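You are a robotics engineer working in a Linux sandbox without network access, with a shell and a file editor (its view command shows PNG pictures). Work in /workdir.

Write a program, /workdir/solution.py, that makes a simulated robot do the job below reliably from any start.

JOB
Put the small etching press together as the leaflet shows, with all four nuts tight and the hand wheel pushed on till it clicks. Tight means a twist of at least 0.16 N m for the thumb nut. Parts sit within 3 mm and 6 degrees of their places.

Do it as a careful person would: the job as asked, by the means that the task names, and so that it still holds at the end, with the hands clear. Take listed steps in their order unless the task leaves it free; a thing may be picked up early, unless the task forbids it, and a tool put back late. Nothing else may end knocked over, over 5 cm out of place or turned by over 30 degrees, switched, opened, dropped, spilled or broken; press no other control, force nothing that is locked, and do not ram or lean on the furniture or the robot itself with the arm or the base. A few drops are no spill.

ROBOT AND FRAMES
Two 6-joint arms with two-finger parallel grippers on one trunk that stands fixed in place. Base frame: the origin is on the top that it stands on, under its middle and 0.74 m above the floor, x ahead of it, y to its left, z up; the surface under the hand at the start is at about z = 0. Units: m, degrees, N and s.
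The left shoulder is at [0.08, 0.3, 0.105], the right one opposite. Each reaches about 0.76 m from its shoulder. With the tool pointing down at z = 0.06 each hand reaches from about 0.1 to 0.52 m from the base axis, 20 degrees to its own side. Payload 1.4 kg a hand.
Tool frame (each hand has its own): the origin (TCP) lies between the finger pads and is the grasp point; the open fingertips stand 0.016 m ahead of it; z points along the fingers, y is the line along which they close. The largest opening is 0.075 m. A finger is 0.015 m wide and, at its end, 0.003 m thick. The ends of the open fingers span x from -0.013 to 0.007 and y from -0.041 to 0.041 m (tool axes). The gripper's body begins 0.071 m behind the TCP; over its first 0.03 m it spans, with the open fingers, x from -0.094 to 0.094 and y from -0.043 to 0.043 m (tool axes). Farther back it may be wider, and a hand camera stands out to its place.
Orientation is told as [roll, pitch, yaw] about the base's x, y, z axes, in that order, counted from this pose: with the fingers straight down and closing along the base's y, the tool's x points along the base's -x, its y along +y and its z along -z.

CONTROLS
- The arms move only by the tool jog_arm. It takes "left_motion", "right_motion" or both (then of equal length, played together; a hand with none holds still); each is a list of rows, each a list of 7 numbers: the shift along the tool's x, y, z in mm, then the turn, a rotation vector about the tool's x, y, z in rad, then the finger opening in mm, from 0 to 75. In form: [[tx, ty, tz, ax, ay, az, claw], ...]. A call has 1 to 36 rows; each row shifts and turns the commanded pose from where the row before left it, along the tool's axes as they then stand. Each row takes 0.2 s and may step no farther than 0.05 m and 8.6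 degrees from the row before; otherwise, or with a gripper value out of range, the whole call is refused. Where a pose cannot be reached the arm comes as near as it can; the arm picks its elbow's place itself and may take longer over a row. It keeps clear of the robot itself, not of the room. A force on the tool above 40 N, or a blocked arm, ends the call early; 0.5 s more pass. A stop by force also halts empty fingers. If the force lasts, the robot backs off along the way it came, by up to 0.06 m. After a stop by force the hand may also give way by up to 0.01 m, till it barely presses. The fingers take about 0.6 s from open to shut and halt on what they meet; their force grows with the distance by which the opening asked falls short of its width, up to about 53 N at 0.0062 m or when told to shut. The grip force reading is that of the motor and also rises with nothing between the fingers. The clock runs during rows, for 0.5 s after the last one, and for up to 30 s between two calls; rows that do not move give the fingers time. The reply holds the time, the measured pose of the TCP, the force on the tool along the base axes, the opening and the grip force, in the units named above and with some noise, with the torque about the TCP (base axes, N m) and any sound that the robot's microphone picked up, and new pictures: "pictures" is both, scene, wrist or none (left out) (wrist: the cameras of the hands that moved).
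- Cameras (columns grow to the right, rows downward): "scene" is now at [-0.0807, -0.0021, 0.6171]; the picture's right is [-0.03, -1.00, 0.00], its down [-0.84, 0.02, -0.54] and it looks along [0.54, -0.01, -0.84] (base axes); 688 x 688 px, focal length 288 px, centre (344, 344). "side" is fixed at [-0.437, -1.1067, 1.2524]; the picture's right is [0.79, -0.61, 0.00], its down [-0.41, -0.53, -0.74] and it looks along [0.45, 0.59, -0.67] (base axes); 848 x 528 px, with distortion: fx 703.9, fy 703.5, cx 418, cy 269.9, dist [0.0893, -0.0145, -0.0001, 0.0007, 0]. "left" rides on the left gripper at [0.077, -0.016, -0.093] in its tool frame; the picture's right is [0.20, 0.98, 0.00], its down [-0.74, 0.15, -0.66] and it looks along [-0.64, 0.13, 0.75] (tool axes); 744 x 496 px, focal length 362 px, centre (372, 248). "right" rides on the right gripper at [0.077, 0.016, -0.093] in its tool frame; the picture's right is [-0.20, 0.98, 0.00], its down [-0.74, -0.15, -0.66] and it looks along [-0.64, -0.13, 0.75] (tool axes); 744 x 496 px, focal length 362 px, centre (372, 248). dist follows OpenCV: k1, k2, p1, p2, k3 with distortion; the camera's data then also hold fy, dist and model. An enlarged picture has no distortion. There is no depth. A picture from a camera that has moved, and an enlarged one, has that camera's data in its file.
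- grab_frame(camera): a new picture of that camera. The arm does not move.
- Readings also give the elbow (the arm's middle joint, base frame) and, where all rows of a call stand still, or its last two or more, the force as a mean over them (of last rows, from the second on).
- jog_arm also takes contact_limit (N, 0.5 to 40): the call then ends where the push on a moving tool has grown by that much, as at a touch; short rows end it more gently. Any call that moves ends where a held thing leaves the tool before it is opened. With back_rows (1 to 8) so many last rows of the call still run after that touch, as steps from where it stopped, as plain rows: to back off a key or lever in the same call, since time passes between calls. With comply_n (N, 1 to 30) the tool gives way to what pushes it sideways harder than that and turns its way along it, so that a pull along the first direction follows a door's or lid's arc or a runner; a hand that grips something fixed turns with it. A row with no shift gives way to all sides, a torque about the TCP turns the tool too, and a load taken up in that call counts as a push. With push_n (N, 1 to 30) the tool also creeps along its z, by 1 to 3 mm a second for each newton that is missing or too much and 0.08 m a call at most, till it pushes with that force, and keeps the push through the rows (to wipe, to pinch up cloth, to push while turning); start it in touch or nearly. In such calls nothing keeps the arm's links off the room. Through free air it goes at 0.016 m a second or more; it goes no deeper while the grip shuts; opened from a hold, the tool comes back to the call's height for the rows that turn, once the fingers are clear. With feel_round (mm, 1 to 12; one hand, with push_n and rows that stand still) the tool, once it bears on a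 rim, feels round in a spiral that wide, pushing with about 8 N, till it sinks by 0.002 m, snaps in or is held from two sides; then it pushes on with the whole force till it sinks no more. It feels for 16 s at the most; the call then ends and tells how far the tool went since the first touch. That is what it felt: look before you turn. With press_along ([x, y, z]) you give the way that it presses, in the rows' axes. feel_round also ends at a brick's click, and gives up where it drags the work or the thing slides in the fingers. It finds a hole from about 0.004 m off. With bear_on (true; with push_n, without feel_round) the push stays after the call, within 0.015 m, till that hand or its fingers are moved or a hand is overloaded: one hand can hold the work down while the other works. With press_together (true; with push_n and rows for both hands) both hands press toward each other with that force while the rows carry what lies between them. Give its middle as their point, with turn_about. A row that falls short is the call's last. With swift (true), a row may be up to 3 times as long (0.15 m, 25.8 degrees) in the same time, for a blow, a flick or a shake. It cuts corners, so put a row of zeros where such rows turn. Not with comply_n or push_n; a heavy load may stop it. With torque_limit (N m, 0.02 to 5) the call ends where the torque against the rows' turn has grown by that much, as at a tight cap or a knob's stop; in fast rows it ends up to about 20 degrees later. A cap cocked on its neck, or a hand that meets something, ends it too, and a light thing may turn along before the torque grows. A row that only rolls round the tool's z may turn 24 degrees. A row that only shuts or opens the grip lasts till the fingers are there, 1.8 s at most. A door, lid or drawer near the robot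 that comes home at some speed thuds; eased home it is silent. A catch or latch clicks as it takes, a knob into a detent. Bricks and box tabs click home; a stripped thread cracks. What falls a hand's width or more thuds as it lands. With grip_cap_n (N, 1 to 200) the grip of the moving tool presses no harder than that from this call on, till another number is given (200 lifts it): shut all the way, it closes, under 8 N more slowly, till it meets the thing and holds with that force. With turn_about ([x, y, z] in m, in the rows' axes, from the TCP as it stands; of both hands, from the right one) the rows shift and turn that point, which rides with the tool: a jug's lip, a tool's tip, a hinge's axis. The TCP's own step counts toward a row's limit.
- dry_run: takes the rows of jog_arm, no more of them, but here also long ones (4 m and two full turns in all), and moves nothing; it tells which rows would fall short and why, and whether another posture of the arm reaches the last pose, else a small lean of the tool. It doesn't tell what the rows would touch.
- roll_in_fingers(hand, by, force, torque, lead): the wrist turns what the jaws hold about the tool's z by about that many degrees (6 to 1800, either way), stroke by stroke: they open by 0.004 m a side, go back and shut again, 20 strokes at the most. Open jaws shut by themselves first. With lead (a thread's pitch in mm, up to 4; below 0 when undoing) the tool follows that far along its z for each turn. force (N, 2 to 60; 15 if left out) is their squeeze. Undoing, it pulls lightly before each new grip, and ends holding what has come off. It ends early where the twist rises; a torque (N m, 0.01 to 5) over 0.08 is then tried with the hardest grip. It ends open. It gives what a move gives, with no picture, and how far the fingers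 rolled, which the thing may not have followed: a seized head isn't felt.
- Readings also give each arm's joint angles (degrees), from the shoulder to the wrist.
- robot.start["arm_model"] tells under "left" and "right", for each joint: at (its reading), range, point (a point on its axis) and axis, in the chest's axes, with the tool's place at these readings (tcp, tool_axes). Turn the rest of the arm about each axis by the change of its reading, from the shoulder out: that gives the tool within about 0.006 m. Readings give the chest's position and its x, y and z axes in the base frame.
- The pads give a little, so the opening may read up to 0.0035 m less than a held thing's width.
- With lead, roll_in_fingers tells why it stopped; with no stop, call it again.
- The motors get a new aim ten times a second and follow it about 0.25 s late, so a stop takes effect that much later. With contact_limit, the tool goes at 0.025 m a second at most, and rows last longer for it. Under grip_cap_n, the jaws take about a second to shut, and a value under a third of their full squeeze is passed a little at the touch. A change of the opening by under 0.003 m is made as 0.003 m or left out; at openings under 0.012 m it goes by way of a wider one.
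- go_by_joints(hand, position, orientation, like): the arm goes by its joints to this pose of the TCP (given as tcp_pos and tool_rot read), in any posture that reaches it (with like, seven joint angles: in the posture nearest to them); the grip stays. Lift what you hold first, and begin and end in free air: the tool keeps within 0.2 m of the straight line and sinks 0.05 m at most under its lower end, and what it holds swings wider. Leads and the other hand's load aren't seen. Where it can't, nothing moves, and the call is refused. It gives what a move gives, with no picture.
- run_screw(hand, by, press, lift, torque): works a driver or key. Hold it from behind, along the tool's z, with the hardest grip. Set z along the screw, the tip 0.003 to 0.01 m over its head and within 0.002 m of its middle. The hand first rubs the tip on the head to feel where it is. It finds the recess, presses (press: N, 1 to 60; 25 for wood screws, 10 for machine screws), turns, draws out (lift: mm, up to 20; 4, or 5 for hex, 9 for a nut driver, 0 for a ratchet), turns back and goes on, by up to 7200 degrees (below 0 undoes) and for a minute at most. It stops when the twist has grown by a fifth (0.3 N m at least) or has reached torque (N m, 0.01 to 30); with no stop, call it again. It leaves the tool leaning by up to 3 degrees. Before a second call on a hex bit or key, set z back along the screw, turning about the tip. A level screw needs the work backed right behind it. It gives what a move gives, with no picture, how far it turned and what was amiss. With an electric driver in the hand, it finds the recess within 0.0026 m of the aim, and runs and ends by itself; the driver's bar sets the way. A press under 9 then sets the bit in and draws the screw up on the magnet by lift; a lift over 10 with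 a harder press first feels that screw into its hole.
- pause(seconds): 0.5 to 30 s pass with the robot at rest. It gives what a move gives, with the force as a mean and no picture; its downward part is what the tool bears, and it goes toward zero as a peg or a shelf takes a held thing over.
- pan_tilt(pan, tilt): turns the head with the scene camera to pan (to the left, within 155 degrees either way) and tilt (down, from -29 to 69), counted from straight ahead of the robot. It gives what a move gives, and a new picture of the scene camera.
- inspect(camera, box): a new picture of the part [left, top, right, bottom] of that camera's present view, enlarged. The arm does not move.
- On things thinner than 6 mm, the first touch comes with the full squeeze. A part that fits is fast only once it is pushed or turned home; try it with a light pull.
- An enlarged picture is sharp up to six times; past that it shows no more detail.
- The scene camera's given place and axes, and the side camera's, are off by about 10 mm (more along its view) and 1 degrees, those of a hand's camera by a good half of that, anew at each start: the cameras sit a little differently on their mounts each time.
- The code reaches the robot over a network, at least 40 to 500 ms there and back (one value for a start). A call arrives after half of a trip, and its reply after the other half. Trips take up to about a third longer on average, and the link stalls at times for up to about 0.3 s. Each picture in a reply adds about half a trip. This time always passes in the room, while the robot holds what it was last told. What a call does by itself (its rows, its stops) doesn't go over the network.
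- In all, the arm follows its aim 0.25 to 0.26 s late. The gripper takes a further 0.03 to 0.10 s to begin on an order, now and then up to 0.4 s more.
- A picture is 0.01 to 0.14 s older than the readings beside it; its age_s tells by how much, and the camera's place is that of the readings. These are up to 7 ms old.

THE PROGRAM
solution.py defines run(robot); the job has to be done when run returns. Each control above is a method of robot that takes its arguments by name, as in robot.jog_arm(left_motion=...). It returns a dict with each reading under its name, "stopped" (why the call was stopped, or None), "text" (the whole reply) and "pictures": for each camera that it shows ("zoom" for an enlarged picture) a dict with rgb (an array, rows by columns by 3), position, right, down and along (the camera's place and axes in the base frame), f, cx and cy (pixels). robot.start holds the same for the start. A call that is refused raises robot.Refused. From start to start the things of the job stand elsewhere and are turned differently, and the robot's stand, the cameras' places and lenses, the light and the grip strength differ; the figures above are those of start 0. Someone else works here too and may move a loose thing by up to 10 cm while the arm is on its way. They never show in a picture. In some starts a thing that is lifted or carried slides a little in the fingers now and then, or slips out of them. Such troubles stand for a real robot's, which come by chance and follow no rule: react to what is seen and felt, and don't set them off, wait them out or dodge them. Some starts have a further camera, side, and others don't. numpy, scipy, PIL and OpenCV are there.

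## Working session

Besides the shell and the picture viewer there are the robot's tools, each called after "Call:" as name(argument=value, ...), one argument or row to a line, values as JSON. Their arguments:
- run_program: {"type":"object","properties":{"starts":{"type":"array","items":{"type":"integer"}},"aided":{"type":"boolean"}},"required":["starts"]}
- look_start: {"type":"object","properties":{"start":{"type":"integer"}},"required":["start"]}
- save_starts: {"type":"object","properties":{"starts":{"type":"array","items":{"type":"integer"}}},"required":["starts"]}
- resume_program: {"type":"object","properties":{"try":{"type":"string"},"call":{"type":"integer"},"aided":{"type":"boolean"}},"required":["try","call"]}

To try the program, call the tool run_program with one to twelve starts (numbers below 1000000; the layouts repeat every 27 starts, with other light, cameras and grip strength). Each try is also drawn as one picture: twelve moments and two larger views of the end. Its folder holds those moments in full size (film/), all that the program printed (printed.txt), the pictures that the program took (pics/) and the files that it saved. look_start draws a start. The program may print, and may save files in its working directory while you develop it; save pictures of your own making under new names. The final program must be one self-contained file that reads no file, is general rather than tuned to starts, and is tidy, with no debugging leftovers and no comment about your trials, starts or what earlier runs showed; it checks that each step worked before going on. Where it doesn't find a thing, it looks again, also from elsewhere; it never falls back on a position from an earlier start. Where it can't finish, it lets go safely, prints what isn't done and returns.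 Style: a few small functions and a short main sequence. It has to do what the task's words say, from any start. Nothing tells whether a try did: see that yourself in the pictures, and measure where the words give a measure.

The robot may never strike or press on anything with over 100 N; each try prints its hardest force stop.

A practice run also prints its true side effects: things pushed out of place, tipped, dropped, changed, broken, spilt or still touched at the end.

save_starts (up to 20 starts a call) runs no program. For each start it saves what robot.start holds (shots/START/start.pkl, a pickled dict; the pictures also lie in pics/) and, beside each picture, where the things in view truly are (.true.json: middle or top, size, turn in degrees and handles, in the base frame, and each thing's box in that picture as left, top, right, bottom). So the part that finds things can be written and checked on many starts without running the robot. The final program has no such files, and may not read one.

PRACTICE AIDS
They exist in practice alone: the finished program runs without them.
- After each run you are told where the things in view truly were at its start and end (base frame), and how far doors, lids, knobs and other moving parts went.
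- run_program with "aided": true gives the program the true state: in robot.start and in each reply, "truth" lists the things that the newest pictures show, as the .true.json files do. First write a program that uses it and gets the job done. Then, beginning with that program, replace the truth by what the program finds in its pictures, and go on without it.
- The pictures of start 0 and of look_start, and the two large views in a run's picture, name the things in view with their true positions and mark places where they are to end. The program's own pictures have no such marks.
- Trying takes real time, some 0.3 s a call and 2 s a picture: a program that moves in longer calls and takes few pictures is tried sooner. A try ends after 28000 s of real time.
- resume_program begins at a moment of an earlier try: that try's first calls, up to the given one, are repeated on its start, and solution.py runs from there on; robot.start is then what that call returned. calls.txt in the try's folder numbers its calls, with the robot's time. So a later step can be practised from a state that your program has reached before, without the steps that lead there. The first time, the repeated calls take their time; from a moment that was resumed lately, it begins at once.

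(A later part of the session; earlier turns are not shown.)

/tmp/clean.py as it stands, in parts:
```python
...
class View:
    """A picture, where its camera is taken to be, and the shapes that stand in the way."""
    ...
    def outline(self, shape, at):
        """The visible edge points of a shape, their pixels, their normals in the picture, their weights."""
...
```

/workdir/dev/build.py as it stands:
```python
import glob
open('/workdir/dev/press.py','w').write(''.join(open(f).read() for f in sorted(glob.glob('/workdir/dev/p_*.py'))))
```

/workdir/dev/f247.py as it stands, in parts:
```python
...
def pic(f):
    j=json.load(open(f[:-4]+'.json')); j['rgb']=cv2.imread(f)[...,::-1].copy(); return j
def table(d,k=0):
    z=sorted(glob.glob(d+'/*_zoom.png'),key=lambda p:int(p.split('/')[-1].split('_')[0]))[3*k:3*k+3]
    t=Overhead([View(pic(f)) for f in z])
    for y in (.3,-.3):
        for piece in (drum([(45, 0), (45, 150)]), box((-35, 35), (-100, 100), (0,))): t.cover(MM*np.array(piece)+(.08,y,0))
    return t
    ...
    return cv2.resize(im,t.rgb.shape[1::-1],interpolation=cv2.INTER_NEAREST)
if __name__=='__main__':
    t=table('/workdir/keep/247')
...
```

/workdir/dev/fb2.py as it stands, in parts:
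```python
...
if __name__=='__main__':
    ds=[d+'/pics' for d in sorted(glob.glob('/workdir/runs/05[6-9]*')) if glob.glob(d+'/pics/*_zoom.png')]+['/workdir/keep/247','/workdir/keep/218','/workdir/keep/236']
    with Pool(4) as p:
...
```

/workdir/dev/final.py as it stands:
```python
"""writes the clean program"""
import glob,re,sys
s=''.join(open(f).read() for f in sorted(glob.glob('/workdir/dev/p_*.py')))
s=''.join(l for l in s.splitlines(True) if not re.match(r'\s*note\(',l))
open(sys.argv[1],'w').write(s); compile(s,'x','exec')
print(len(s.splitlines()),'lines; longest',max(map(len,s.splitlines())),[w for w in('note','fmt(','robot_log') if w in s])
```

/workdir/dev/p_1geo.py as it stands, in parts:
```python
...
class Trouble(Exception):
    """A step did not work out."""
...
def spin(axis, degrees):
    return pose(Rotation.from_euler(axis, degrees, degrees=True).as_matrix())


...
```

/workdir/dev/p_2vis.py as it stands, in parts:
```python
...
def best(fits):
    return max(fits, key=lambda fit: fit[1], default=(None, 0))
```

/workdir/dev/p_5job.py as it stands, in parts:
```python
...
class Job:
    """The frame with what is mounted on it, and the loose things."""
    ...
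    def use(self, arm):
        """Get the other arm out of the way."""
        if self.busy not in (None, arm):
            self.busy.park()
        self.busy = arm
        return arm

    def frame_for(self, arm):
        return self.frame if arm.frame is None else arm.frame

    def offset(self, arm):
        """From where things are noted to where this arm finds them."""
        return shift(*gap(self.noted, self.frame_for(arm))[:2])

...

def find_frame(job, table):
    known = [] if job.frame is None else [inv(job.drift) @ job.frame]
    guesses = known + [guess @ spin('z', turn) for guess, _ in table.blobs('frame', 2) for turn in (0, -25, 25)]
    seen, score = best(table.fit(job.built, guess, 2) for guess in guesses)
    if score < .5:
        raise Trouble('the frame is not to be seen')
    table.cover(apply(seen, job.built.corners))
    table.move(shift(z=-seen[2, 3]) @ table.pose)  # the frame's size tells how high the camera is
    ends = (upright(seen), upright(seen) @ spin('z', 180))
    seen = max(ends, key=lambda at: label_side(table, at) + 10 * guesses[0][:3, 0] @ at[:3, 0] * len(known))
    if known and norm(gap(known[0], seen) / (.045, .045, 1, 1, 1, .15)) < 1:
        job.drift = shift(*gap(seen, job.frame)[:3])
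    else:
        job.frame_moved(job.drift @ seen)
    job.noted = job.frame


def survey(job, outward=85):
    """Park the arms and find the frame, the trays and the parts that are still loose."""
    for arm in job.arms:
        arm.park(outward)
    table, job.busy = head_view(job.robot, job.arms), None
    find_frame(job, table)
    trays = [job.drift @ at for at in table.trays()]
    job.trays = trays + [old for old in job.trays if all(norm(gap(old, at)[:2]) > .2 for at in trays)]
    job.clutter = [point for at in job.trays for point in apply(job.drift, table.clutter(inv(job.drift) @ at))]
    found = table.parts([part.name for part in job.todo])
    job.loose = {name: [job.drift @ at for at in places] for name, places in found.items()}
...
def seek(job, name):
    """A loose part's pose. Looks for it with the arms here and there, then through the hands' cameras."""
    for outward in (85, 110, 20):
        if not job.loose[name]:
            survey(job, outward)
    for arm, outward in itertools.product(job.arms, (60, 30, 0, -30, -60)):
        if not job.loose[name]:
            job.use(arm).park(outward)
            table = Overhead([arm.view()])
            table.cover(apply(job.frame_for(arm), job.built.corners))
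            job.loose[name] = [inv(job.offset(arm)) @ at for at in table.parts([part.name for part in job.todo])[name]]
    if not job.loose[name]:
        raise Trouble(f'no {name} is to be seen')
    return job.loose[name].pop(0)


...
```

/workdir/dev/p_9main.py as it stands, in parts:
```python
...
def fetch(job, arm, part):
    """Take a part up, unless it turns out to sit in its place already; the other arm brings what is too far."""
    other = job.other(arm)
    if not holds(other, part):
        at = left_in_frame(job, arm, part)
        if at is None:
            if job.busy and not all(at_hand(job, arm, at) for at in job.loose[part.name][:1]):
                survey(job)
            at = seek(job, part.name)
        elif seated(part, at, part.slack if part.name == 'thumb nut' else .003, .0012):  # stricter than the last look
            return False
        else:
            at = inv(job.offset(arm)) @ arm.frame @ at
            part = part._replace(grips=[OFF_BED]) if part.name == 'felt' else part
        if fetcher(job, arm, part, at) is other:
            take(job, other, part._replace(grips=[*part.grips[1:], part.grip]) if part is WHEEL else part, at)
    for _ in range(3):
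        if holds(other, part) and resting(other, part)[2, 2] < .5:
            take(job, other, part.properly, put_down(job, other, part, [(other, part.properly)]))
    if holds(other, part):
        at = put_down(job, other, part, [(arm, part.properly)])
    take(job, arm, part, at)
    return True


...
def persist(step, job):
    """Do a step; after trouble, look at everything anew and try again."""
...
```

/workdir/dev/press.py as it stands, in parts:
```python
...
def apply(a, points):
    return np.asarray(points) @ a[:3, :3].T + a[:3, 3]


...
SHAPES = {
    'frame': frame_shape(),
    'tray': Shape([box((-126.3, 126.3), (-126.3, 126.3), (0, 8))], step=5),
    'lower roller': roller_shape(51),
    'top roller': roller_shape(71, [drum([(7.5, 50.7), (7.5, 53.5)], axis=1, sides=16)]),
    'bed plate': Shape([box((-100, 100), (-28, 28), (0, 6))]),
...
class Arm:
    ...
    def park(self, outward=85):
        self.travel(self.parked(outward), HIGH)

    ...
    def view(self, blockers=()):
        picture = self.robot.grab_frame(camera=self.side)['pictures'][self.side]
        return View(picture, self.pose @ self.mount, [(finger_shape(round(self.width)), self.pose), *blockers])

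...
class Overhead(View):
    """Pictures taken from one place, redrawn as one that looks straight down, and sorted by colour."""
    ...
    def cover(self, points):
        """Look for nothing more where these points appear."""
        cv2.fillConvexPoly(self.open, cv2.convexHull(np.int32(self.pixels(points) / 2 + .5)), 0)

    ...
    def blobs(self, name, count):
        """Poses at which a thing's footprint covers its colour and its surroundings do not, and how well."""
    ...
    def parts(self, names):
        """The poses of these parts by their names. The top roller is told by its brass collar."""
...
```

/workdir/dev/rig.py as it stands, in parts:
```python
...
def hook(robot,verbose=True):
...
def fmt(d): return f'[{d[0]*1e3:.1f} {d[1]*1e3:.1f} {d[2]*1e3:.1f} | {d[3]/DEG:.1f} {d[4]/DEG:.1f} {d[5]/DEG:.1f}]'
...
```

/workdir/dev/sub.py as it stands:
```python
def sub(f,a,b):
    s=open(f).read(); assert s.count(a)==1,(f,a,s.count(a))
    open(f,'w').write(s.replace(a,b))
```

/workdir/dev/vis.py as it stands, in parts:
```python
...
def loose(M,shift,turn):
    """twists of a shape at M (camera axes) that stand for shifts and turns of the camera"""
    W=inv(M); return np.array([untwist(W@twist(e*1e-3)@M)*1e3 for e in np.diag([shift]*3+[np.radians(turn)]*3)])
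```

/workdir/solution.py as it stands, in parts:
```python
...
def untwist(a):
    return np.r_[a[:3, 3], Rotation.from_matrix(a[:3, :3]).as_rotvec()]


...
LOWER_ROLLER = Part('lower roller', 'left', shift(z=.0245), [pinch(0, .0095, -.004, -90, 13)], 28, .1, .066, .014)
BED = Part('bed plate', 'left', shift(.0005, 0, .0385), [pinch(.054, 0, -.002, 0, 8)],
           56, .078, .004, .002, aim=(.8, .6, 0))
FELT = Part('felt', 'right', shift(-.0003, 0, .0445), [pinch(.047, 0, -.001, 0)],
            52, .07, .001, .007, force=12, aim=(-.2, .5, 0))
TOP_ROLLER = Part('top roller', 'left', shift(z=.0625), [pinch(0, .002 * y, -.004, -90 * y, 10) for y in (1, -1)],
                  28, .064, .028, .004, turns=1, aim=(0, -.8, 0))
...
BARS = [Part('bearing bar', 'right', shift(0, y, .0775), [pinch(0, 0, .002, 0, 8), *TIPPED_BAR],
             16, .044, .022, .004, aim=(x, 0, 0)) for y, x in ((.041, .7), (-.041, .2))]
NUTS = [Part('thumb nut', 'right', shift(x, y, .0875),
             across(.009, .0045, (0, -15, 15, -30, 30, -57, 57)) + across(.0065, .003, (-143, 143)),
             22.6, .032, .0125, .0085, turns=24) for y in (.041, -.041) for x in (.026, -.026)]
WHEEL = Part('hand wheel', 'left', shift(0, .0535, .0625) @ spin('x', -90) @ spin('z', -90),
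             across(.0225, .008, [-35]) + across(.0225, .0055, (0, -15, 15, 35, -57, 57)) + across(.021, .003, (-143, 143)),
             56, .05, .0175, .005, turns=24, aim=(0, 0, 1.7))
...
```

```bash
cd /workdir/dev; cat > /tmp/e1.py <<'EOF'
from sub import sub
sub('p_5job.py','''def find_frame(job, table):
    known = [] if job.frame is None else [inv(job.drift) @ job.frame]
    guesses = known + [guess @ spin('z', turn) for guess, _ in table.blobs('frame', 2) for turn in (0, -25, 25)]
    seen, score = best(table.fit(job.built, guess, 2) for guess in guesses)
    if score < .5:
        raise Trouble('the frame is not to be seen')
''','''def find_frame(job, table):
    """Note the frame's pose; tells whether it is to be seen."""
    known, score = [] if job.frame is None else [inv(job.drift) @ job.frame], 0
    for guess in known + [blob for blob, merit in table.blobs('frame', 6) if merit > .3]:
        fit = best(table.fit(job.built, guess @ spin('z', turn), 2) for turn in (0, -25, 25))
        seen, score = fit if fit[1] > score else (seen, score)
        if score > .7:
            break
    if score < .5:
        return False
''')
EOF
grep -n "def best" -A4 p_1geo.py p_2vis.py; grep -n "def match" -A45 p_2vis.py; cat sub.py
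```

```text
p_2vis.py:125:def best(fits):
p_2vis.py-126-    return max(fits, key=lambda fit: fit[1], default=(None, 0))
p_2vis.py-127-
p_2vis.py-128-
104:def match(view, shape, at, ways, tries=400):
105-    """The pose near a guess at which a shape fits the picture, and the share of its edges that are there."""
106-    if len(view.outline(shape, at)[0]) < 15:
107-        return at, 0.
108-    amounts = search(view, shape, at, ways, tries)
109-    at = at @ twist(amounts @ ways)
110-    for reach in (5, 4, 3, 2, 2):
111-        points, pixels, normals, weight = view.outline(shape, at)
112-        if len(points) < 15:
113-            return at, 0.
114-        offset, strength = view.probe(pixels, normals, reach)
115-        slopes, more = view.slopes(at, points, normals, ways), np.zeros(len(ways))
116-        for _ in range(4):
117-            rest = offset - slopes @ more
118-            trust = np.clip((strength - .15) / .6, 0, 1) / (1 + (rest / (.35 * reach)) ** 2) ** 2 / (.6 * reach) ** 2
119-            stiffness = slopes.T @ (slopes * trust[:, None]) + np.eye(len(ways))
120-            more = np.linalg.solve(stiffness, slopes.T @ (trust * offset) - amounts)
121-        amounts, at = amounts + more, at @ twist(more @ ways)
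122-    return at, np.average((np.abs(rest) < 1.2) & (strength > .25), weights=weight)
123-
124-
125-def best(fits):
126-    return max(fits, key=lambda fit: fit[1], default=(None, 0))
127-
128-
def sub(f,a,b):
    s=open(f).read(); assert s.count(a)==1,(f,a,s.count(a))
    open(f,'w').write(s.replace(a,b))
```

```bash
cd /workdir/dev; cat > /tmp/e1.py <<'EOF'
from sub import sub
sub('p_5job.py','''def find_frame(job, table):
    known = [] if job.frame is None else [inv(job.drift) @ job.frame]
    guesses = known + [guess @ spin('z', turn) for guess, _ in table.blobs('frame', 2) for turn in (0, -25, 25)]
    seen, score = best(table.fit(job.built, guess, 2) for guess in guesses)
    if score < .5:
        raise Trouble('the frame is not to be seen')
''','''def find_frame(job, table):
    """Note the frame's pose; tells whether it is to be seen."""
    known = [] if job.frame is None else [inv(job.drift) @ job.frame]
    blobs = [at for at, merit in table.blobs('frame', 6) if merit > .35]  # the white arms are among them
    guesses = known + [at @ spin('z', turn) for at in blobs for turn in (0, -25, 25)]
    seen, score = best(table.fit(job.built, guess, 2) for guess in guesses)
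    if score < .5:
        return False
''')
sub('p_5job.py','''    job.noted = job.frame


def survey(job, outward=85):
''','''    job.noted = job.frame
    return True


def hand_views(job):
    """The table as the hands' cameras see it, from one place after another."""
    for arm, outward in itertools.product(job.arms, (60, 30, 0, -30, -60)):
        job.use(arm).park(outward)
        yield arm, Overhead([arm.view()])


def survey(job, outward=85):
''')
sub('p_5job.py','''    find_frame(job, table)
    trays''','''    if not find_frame(job, table):
        if job.frame is None:
            any(find_frame(job, view) for _, view in hand_views(job))  # a hint for the head's next look
        raise Trouble('the frame is not to be seen')
    trays''')
sub('p_5job.py','''    for arm, outward in itertools.product(job.arms, (60, 30, 0, -30, -60)):
        if not job.loose[name]:
            job.use(arm).park(outward)
            table = Overhead([arm.view()])
            table.cover(apply(job.frame_for(arm), job.built.corners))
            job.loose[name] = [inv(job.offset(arm)) @ at for at in table.parts([part.name for part in job.todo])[name]]
''','''    for arm, table in () if job.loose[name] else hand_views(job):
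        table.cover(apply(job.frame_for(arm), job.built.corners))
        job.loose[name] = [inv(job.offset(arm)) @ at for at in table.parts([part.name for part in job.todo])[name]]
        if job.loose[name]:
            break
''')
sub('p_9main.py','''                survey(job)
            return step(job)''','''                survey(job, 110 if attempt % 3 == 0 else 85)
            return step(job)''')
EOF
PYTHONPATH=. python3 /tmp/e1.py; python3 build.py; cat full.py
cat > fb3.py <<'EOF'
import sys,glob,time; sys.path.insert(0,'/workdir/dev')
from f247 import *
from multiprocessing import Pool
def one(a):
    d,k=a
    try: t=table(d,k)
    except Exception as e: return d,repr(e)
    out=[]
    for a,m in t.blobs('frame',6):
        if m>.35:
            s,v=best([t.fit(SHAPES['frame'],a@spin('z',turn),2) for turn in (0,-25,25)]); out.append((v,m,s[0,3],s[1,3]))
    out.sort(reverse=True)
    return f'{d[-14:-5]}.{k}',' | '.join('s%.2f m%.2f (%.2f,%.2f)'%o for o in out[:2])
if __name__=='__main__':
    ds=[(d+'/pics',len(glob.glob(d+'/pics/*_zoom.png'))//3-1) for d in sorted(glob.glob('/workdir/runs/05[7-9]*'))]
    with Pool(2) as p:
        for d,o in p.imap(one,ds): print(d,o)
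EOF
OMP_NUM_THREADS=1 timeout 550 python3 fb3.py
```

```text
import sys; sys.path.insert(0,'/workdir/dev')
from rig import *
def run(robot):
    robot=hook(robot); snapshots()
    P.run(robot); report(P.last_job)
_start222.4 s0.55 m0.41 (0.23,-0.03) | s0.34 m0.38 (0.14,-0.03)
_start225.3 s0.52 m0.47 (0.23,-0.02) | s0.39 m0.41 (0.14,-0.02)
_start228.2 s0.27 m0.43 (0.18,0.00) | s0.23 m0.62 (0.14,0.46)
_start229.2 s0.61 m0.43 (0.20,-0.04) | s0.39 m0.48 (0.54,-0.06)
_start232.10 s0.64 m0.39 (0.25,0.12) | s0.26 m0.36 (0.17,0.11)
_start237.2 s0.39 m0.38 (0.16,-0.04) | s0.25 m0.49 (0.14,0.45)
_start218.12 s0.75 m0.59 (0.23,-0.04) | s0.25 m0.64 (0.13,0.46)
_start231.7 s0.64 m0.47 (0.27,0.11) | s0.39 m0.50 (0.50,0.03)
_start236.14 s0.60 m0.53 (0.27,0.09) | s0.44 m0.38 (0.55,0.17)
_start238.9 s0.54 m0.44 (0.22,0.01) | s0.39 m0.41 (0.56,0.08)
_start240.2 s0.31 m0.52 (0.12,0.47) | s0.23 m0.39 (0.17,-0.00)
_start242.4 s0.34 m0.41 (0.14,-0.04) | s0.21 m0.47 (0.21,0.58)
_start243.2 s0.59 m0.38 (0.22,-0.04) | s0.28 m0.41 (0.13,0.43)
_start245.2 s0.25 m0.37 (0.19,-0.01)
_start247.11 s0.79 m0.58 (0.35,-0.08) | s0.29 m0.41 (0.17,0.56)
_start257.10 s0.37 m0.39 (0.16,0.05) | s0.20 m0.51 (0.14,0.47)
_start260.2 s0.60 m0.45 (0.21,-0.05) | s0.43 m0.41 (0.55,0.03)
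_start268.2 s0.34 m0.43 (0.18,-0.02) | s0.24 m0.63 (0.12,0.47)
```

```bash
cd /workdir/dev; cat > /tmp/e2.py <<'EOF'
from sub import sub
sub('p_9main.py','survey(job, 110 if attempt % 3 == 0 else 85)','survey(job)')
sub('p_5job.py','if merit > .35]','if merit > .3]')
EOF
PYTHONPATH=. python3 /tmp/e2.py; python3 build.py
cat > hint1.py <<'EOF'
import sys; sys.path.insert(0,'/workdir/dev')
from rig import *
def run(robot):
    robot=hook(robot,False)
    raw=P.head_view; rb=P.Overhead.blobs
    def hv(*a):
        t=raw(*a); t.blobs=lambda n,c: [] if n=='frame' else rb(t,n,c); return t
    P.head_view=hv; rf=P.find_frame
    def ff(job,t):
        r=rf(job,t); print('find_frame',r,None if job.frame is None else fmt(untwist(job.frame)),fmt(untwist(job.drift))); return r
    P.find_frame=ff
    job=P.Job(robot,[LOWER_ROLLER, BED, FELT, TOP_ROLLER, *BARS, *NUTS, WHEEL])
    P.persist(P.wake,job)
    print({k:len(v) for k,v in job.loose.items()})
EOF
cp hint1.py ../solution.py
```

```text
(no output)
```

Call:
run_program(
  starts=[247,231],
)

```text
start 247: the program ran to its end; ended at 91 s after 49 calls; force stops 0; side effects: none; picture: runs/060_start247/film.png
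truly, at the start (base frame, m): press frame middle [0.353, -0.067, 0.05], turned 136.0 degrees; lower roller middle [0.323, 0.137, 0.019], turned -89.0 degrees; bed plate middle [0.442, 0.209, 0.016], turned -89.0 degrees; felt pad middle [0.295, -0.29, 0.015], turned -90.0 degrees; top roller middle [0.312, 0.212, 0.019], turned -89.0 degrees; bearing bar middle [0.375, -0.27, 0.016], turned -90.0 degrees; bearing bar middle [0.44, -0.27, 0.016], turned -90.0 degrees; thumb nut middle [0.315, -0.446, 0.013], turned 15.0 degrees; thumb nut middle [0.328, -0.494, 0.007], turned 146.0 degrees; thumb nut middle [0.372, -0.551, 0.007], turned 41.0 degrees; thumb nut middle [0.355, -0.4, 0.012], turned -112.0 degrees; hand wheel middle [0.208, -0.394, 0.015], turned 135.0 degrees; roller tray middle [0.367, 0.208, 0.007], turned -89.0 degrees; fern print tea towel middle [0.614, 0.372, 0.029], its own corners [[0.506, 0.404, 0.001], [0.582, 0.308, 0.001], [0.649, 0.311, 0.001], [0.599, 0.462, 0.001]], 22% lying open; fittings tray middle [0.365, -0.33, 0.008], turned -90.0 degrees; press leaflet middle [0.618, -0.082, 0.133], turned -89.0 degrees
truly, at the end (base frame, m): press frame middle [0.353, -0.067, 0.05], turned 136.0 degrees; lower roller middle [0.323, 0.137, 0.019], turned -89.0 degrees; bed plate middle [0.442, 0.209, 0.016], turned -89.0 degrees; felt pad middle [0.295, -0.29, 0.015], turned -90.0 degrees; top roller middle [0.312, 0.212, 0.019], turned -89.0 degrees; bearing bar middle [0.375, -0.27, 0.016], turned -90.0 degrees; bearing bar middle [0.44, -0.27, 0.016], turned -90.0 degrees; thumb nut middle [0.315, -0.446, 0.013], turned 15.0 degrees; thumb nut middle [0.328, -0.494, 0.007], turned 146.0 degrees; thumb nut middle [0.372, -0.551, 0.007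], turned 41.0 degrees; thumb nut middle [0.355, -0.4, 0.012], turned -112.0 degrees; hand wheel middle [0.208, -0.394, 0.015], turned 135.0 degrees; fittings tray middle [0.365, -0.33, 0.008], turned -90.0 degrees
find_frame False None [0.0 0.0 0.0 | 0.0 0.0 0.0]
find_frame False None [0.0 0.0 0.0 | 0.0 0.0 0.0]
find_frame False None [0.0 0.0 0.0 | 0.0 0.0 0.0]
find_frame False None [0.0 0.0 0.0 | 0.0 0.0 0.0]
find_frame False None [0.0 0.0 0.0 | 0.0 0.0 0.0]
find_frame True [349.7 -78.0 0.0 | 0.0 0.0 -47.3] [0.0 0.0 0.0 | 0.0 0.0 0.0]
the frame is not to be seen; looking again
find_frame True [349.7 -78.0 0.0 | 0.0 0.0 -47.3] [2.8 -2.0 0.0 | 0.0 0.0 0.0]
find_frame True [349.7 -78.0 0.0 | 0.0 0.0 -47.3] [2.8 -2.0 0.0 | 0.0 0.0 0.0]
{'bed plate': 1, 'felt': 1, 'hand wheel': 1, 'bearing bar': 2, 'lower roller': 1, 'thumb nut': 4, 'top roller': 1}

start 231: the program crashed; ended at 213 s after 199 calls; force stops 0; side effects: none; picture: runs/060_start231/film.png
truly, at the start (base frame, m): press frame middle [0.261, 0.185, 0.05], turned -107.0 degrees; lower roller middle [0.225, 0.397, 0.019], turned -87.0 degrees; bed plate middle [0.34, 0.474, 0.016], turned -87.0 degrees; felt pad middle [0.195, -0.04, 0.015], turned -90.0 degrees; top roller middle [0.211, 0.471, 0.019], turned -87.0 degrees; bearing bar middle [0.275, -0.02, 0.016], turned -90.0 degrees; bearing bar middle [0.34, -0.02, 0.016], turned -90.0 degrees; thumb nut middle [0.345, -0.166, 0.012], turned -119.0 degrees; thumb nut middle [0.351, -0.119, 0.012], turned 27.0 degrees; thumb nut middle [0.288, -0.283, 0.007], turned 21.0 degrees; thumb nut middle [0.377, -0.251, 0.007], turned 19.0 degrees; hand wheel middle [0.088, -0.058, 0.015], turned 104.0 degrees; press leaflet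 middle [0.52, 0.19, 0.133], turned -90.0 degrees; yellow t-shirt middle [0.503, -0.221, 0.032], its own corners (two of the hem, then the upper outer ends) [[0.424, -0.225, 0.001], [0.496, -0.217, 0.001], [0.552, -0.319, 0.001], [0.448, -0.144, 0.001]], the middle of its top edge [0.587, -0.243, 0.005], 21% lying open; roller tray middle [0.265, 0.47, 0.007], turned -87.0 degrees; fittings tray middle [0.265, -0.08, 0.008], turned -90.0 degrees
truly, at the end (base frame, m): press frame middle [0.261, 0.185, 0.05], turned -107.0 degrees; lower roller middle [0.225, 0.397, 0.019], turned -87.0 degrees; bed plate middle [0.34, 0.474, 0.016], turned -87.0 degrees; felt pad middle [0.195, -0.04, 0.015], turned -90.0 degrees; top roller middle [0.211, 0.471, 0.019], turned -87.0 degrees; bearing bar middle [0.275, -0.02, 0.016], turned -90.0 degrees; bearing bar middle [0.34, -0.02, 0.016], turned -90.0 degrees; thumb nut middle [0.345, -0.166, 0.012], turned -119.0 degrees; thumb nut middle [0.351, -0.119, 0.012], turned 27.0 degrees; thumb nut middle [0.288, -0.283, 0.007], turned 21.0 degrees; thumb nut middle [0.377, -0.251, 0.007], turned 19.0 degrees; hand wheel middle [0.088, -0.058, 0.015], turned 104.0 degrees; roller tray middle [0.265, 0.47, 0.007], turned -87.0 degrees
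find_frame False None [0.0 0.0 0.0 | 0.0 0.0 0.0]
find_frame False None [0.0 0.0 0.0 | 0.0 0.0 0.0]
find_frame False None [0.0 0.0 0.0 | 0.0 0.0 0.0]
find_frame False None [0.0 0.0 0.0 | 0.0 0.0 0.0]
find_frame False None [0.0 0.0 0.0 | 0.0 0.0 0.0]
find_frame True [179.2 -593.4 0.0 | 0.0 0.0 30.1] [0.0 0.0 0.0 | 0.0 0.0 0.0]
the frame is not to be seen; looking again
find_frame False [179.2 -593.4 0.0 | 0.0 0.0 30.1] [0.0 0.0 0.0 | 0.0 0.0 0.0]
the frame is not to be seen; looking again
find_frame False [179.2 -593.4 0.0 | 0.0 0.0 30.1] [0.0 0.0 0.0 | 0.0 0.0 0.0]
the frame is not to be seen; looking again
find_frame False [179.2 -593.4 0.0 | 0.0 0.0 30.1] [0.0 0.0 0.0 | 0.0 0.0 0.0]
the frame is not to be seen; looking again
find_frame False [179.2 -593.4 0.0 | 0.0 0.0 30.1] [0.0 0.0 0.0 | 0.0 0.0 0.0]
the frame is not to be seen; looking again
find_frame False [179.2 -593.4 0.0 | 0.0 0.0 30.1] [0.0 0.0 0.0 | 0.0 0.0 0.0]
the frame is not to be seen; looking again
find_frame False [179.2 -593.4 0.0 | 0.0 0.0 30.1] [0.0 0.0 0.0 | 0.0 0.0 0.0]
the frame is not to be seen; looking again
find_frame False [179.2 -593.4 0.0 | 0.0 0.0 30.1] [0.0 0.0 0.0 | 0.0 0.0 0.0]
the frame is not to be seen; looking again
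find_frame False [179.2 -593.4 0.0 | 0.0 0.0 30.1] [0.0 0.0 0.0 | 0.0 0.0 0.0]
the frame is not to be seen; looking again
find_frame False [179.2 -593.4 0.0 | 0.0 0.0 30.1] [0.0 0.0 0.0 | 0.0 0.0 0.0]
the frame is not to be seen; looking again
find_frame False [179.2 -593.4 0.0 | 0.0 0.0 30.1] [0.0 0.0 0.0 | 0.0 0.0 0.0]
the frame is not to be seen; looking again
find_frame False [179.2 -593.4 0.0 | 0.0 0.0 30.1] [0.0 0.0 0.0 | 0.0 0.0 0.0]
the frame is not to be seen; looking again
Traceback (most recent call last):
  File "solution.py", line 13, in run
    P.persist(P.wake,job)
    ~~~~~~~~~^^^^^^^^^^^^
  File "/workdir/runs/060_start231/press.py", line 1648, in persist
    raise Trouble(last)
press.Trouble: the frame is not to be seen
```

```bash
cd /workdir/dev; python3 final.py /workdir/solution.py >/dev/null; cp old59/clean.py /workdir/solution.py; cat > hint2.py <<'EOF'
import sys,glob; sys.path.insert(0,'/workdir/dev')
from f247 import *
ims=[]
for d in ('060_start231','060_start247'):
    fs=sorted(f for f in glob.glob(f'/workdir/runs/{d}/pics/*.png') if f.endswith(('left.png','right.png')) and not f.split('/')[-1].startswith('000'))
    print([f.split('/')[-1] for f in fs])
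    for f in fs[2:]:
        j=pic(f); t=Overhead([View(j)]); out=[]
        for a,m in t.blobs('frame',6):
            if m>.3:
                s,v=best([t.fit(SHAPES['frame'],a@spin('z',turn),2) for turn in (0,-25,25)]); out.append((v,m,s[0,3],s[1,3],len(t.outline(SHAPES['frame'],s)[0])))
        out.sort(reverse=True); print(f.split('/')[-1],' | '.join('s%.2f m%.2f (%.2f,%.2f) n%d'%o for o in out[:3]))
        ims.append(cv2.resize(j['rgb'],None,fx=.5,fy=.5))
ims+= [ims[0]*0]*(-len(ims)%5)
cv2.imwrite('/tmp/m.png',np.vstack([np.hstack(ims[i:i+5]) for i in range(0,len(ims),5)])[...,::-1])
EOF
python3 hint2.py
```

```text
['003_left.png', '007_right.png', '016_left.png', '019_left.png', '021_left.png', '024_left.png', '026_left.png']
016_left.png s0.41 m0.45 (0.51,0.64) n256 | s0.19 m0.50 (0.36,0.52) n1047
019_left.png s0.39 m0.32 (0.49,0.61) n291 | s0.24 m0.50 (0.36,0.45) n1056
021_left.png s0.26 m0.50 (0.35,0.44) n1081 | s0.17 m0.33 (0.30,0.18) n995
024_left.png s0.46 m0.62 (0.26,0.18) n892
026_left.png s0.57 m0.61 (0.17,-0.61) n226 | s0.40 m0.64 (0.25,0.17) n1044 | s0.33 m0.61 (0.50,0.13) n456
['003_left.png', '007_right.png', '016_left.png', '019_left.png', '021_left.png', '024_left.png', '026_left.png', '049_left.png', '052_right.png']
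016_left.png 
019_left.png 
021_left.png s0.25 m0.33 (0.55,0.33) n423
024_left.png s0.38 m0.39 (0.55,-0.08) n419 | s0.32 m0.48 (0.32,-0.07) n854 | s0.27 m0.35 (0.54,0.34) n458
026_left.png s0.78 m0.60 (0.34,-0.07) n743 | s0.53 m0.61 (0.15,-0.61) n284 | s0.38 m0.44 (0.40,-0.12) n827
049_left.png s0.25 m0.30 (0.44,0.24) n1041
052_right.png s0.27 m0.35 (0.54,-0.23) n495
```

View /tmp/m.png

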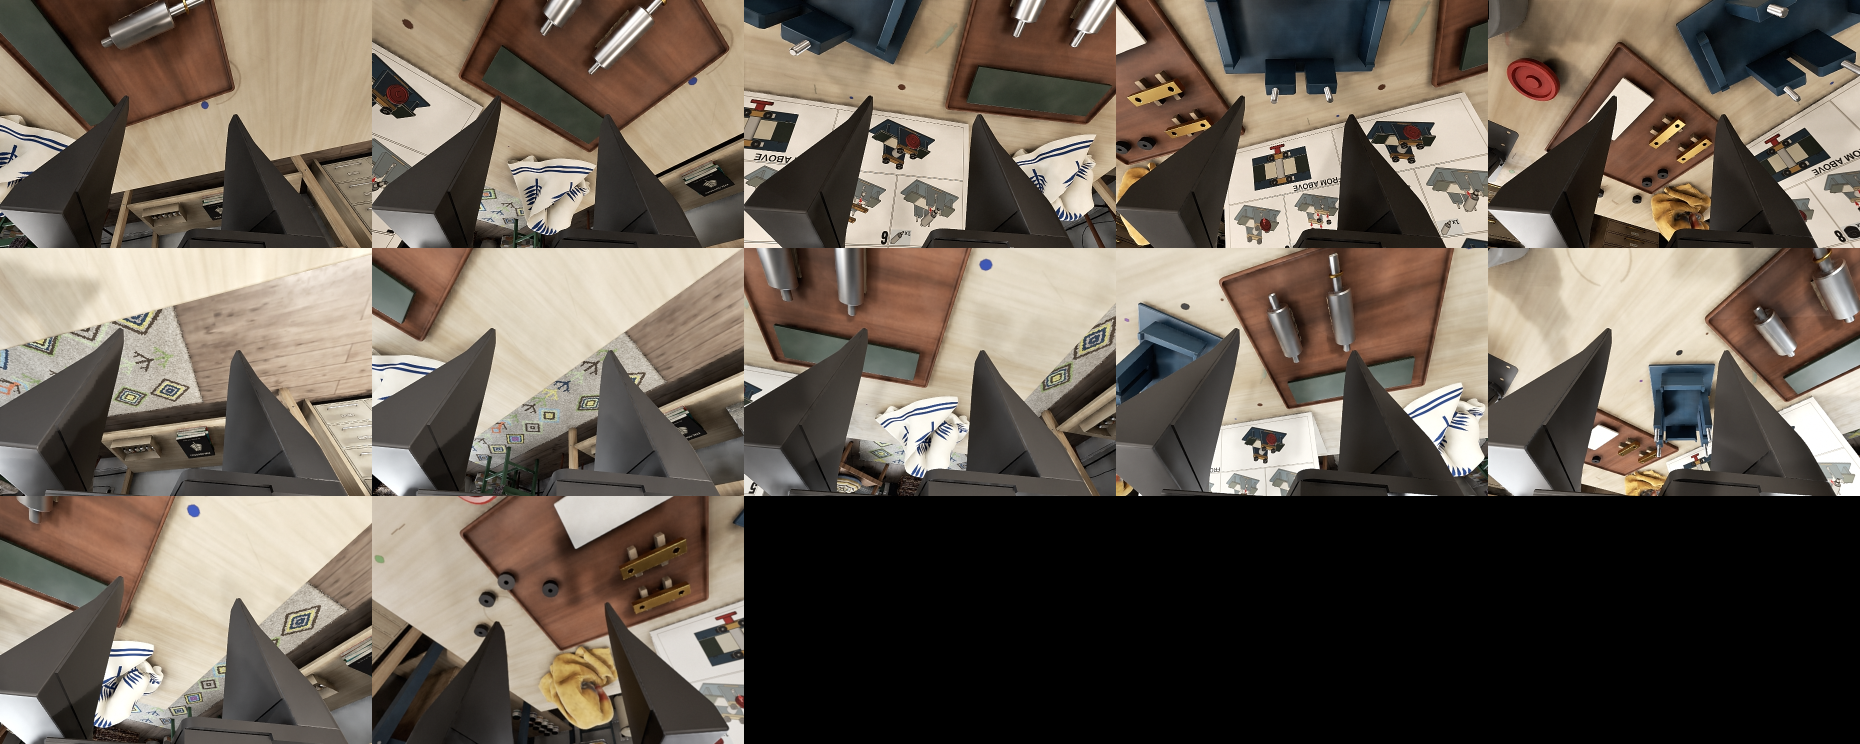

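```bash
cd /workdir/dev; cat > /tmp/e3.py <<'EOF'
from sub import sub
sub('p_5job.py',"if merit > .3]  # the white arms are among them","if merit > .3 and abs(at[1, 3]) < .5]  # wholly in the picture")
sub('p_5job.py',"""        if job.frame is None:
            any(find_frame(job, view) for _, view in hand_views(job))  # a hint for the head's next look
""","""        if not job.loose:  # it has never been seen: the hands find it for the head's next look
            any(find_frame(job, view) for _, view in hand_views(job))
""")
EOF
PYTHONPATH=. python3 /tmp/e3.py; python3 build.py; python3 final.py /workdir/solution.py; mkdir -p old61; cp p_*.py old61/; cp ../solution.py old61/clean.py; diff old59/clean.py ../solution.py; awk 'length>124' ../solution.py | wc -l
cat > fb4.py <<'EOF'
import sys,glob,types; sys.path.insert(0,'/workdir/dev')
from f247 import *
from multiprocessing import Pool
def one(d):
    job=P.Job.__new__(P.Job); job.frame,job.drift,job.built,job.arms=None,np.eye(4),SHAPES['frame'],[]
    r=P.find_frame(job,table(d)); return d[-8:-5],r,fmt(untwist(job.frame)) if r else ''
if __name__=='__main__':
    with Pool(2) as p:
        for o in p.imap(one,[d+'/pics' for d in sorted(glob.glob('/workdir/runs/05[89]*'))]): print(*o)
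EOF
OMP_NUM_THREADS=1 python3 fb4.py
```

```text
1664 lines; longest 124 ['note']
874a875
>     """Note the frame's pose; tells whether it is to be seen."""
876c877,878
<     guesses = known + [guess @ spin('z', turn) for guess, _ in table.blobs('frame', 2) for turn in (0, -25, 25)]
---
>     blobs = [at for at, merit in table.blobs('frame', 6) if merit > .3 and abs(at[1, 3]) < .5]  # wholly in the picture
>     guesses = known + [at @ spin('z', turn) for at in blobs for turn in (0, -25, 25)]
879c881
<         raise Trouble('the frame is not to be seen')
---
>         return False
888a891,898
>     return True
> 
> 
> def hand_views(job):
>     """The table as the hands' cameras see it, from one place after another."""
>     for arm, outward in itertools.product(job.arms, (60, 30, 0, -30, -60)):
>         job.use(arm).park(outward)
>         yield arm, Overhead([arm.view()])
896c906,909
<     find_frame(job, table)
---
>     if not find_frame(job, table):
>         if not job.loose:  # it has never been seen: the hands find it for the head's next look
>             any(find_frame(job, view) for _, view in hand_views(job))
>         raise Trouble('the frame is not to be seen')
909,914c922,926
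<     for arm, outward in itertools.product(job.arms, (60, 30, 0, -30, -60)):
<         if not job.loose[name]:
<             job.use(arm).park(outward)
<             table = Overhead([arm.view()])
<             table.cover(apply(job.frame_for(arm), job.built.corners))
<             job.loose[name] = [inv(job.offset(arm)) @ at for at in table.parts([part.name for part in job.todo])[name]]
---
>     for arm, table in () if job.loose[name] else hand_views(job):
>         table.cover(apply(job.frame_for(arm), job.built.corners))
>         job.loose[name] = [inv(job.offset(arm)) @ at for at in table.parts([part.name for part in job.todo])[name]]
>         if job.loose[name]:
>             break
0
218 True [418.3 -17.3 0.0 | 0.0 0.0 63.5]
231 True [260.9 185.0 0.0 | 0.0 0.0 73.2]
236 True [409.0 186.9 0.0 | -0.0 -0.0 -109.9]
238 True [328.7 58.2 0.0 | -0.0 -0.0 -157.0]
240 True [384.3 17.2 0.0 | 0.0 0.0 91.9]
242 True [337.8 -39.9 0.0 | 0.0 0.0 32.9]
243 True [344.0 29.3 0.0 | 0.0 0.0 38.9]
245 True [425.3 -17.8 0.0 | 0.0 0.0 62.2]
247 True [346.9 -76.0 0.0 | 0.0 0.0 -45.0]
257 True [373.6 102.8 0.0 | 0.0 0.0 -78.2]
260 True [344.4 1.1 0.0 | 0.0 0.0 170.8]
268 True [375.8 -23.4 0.0 | 0.0 0.0 161.7]
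```

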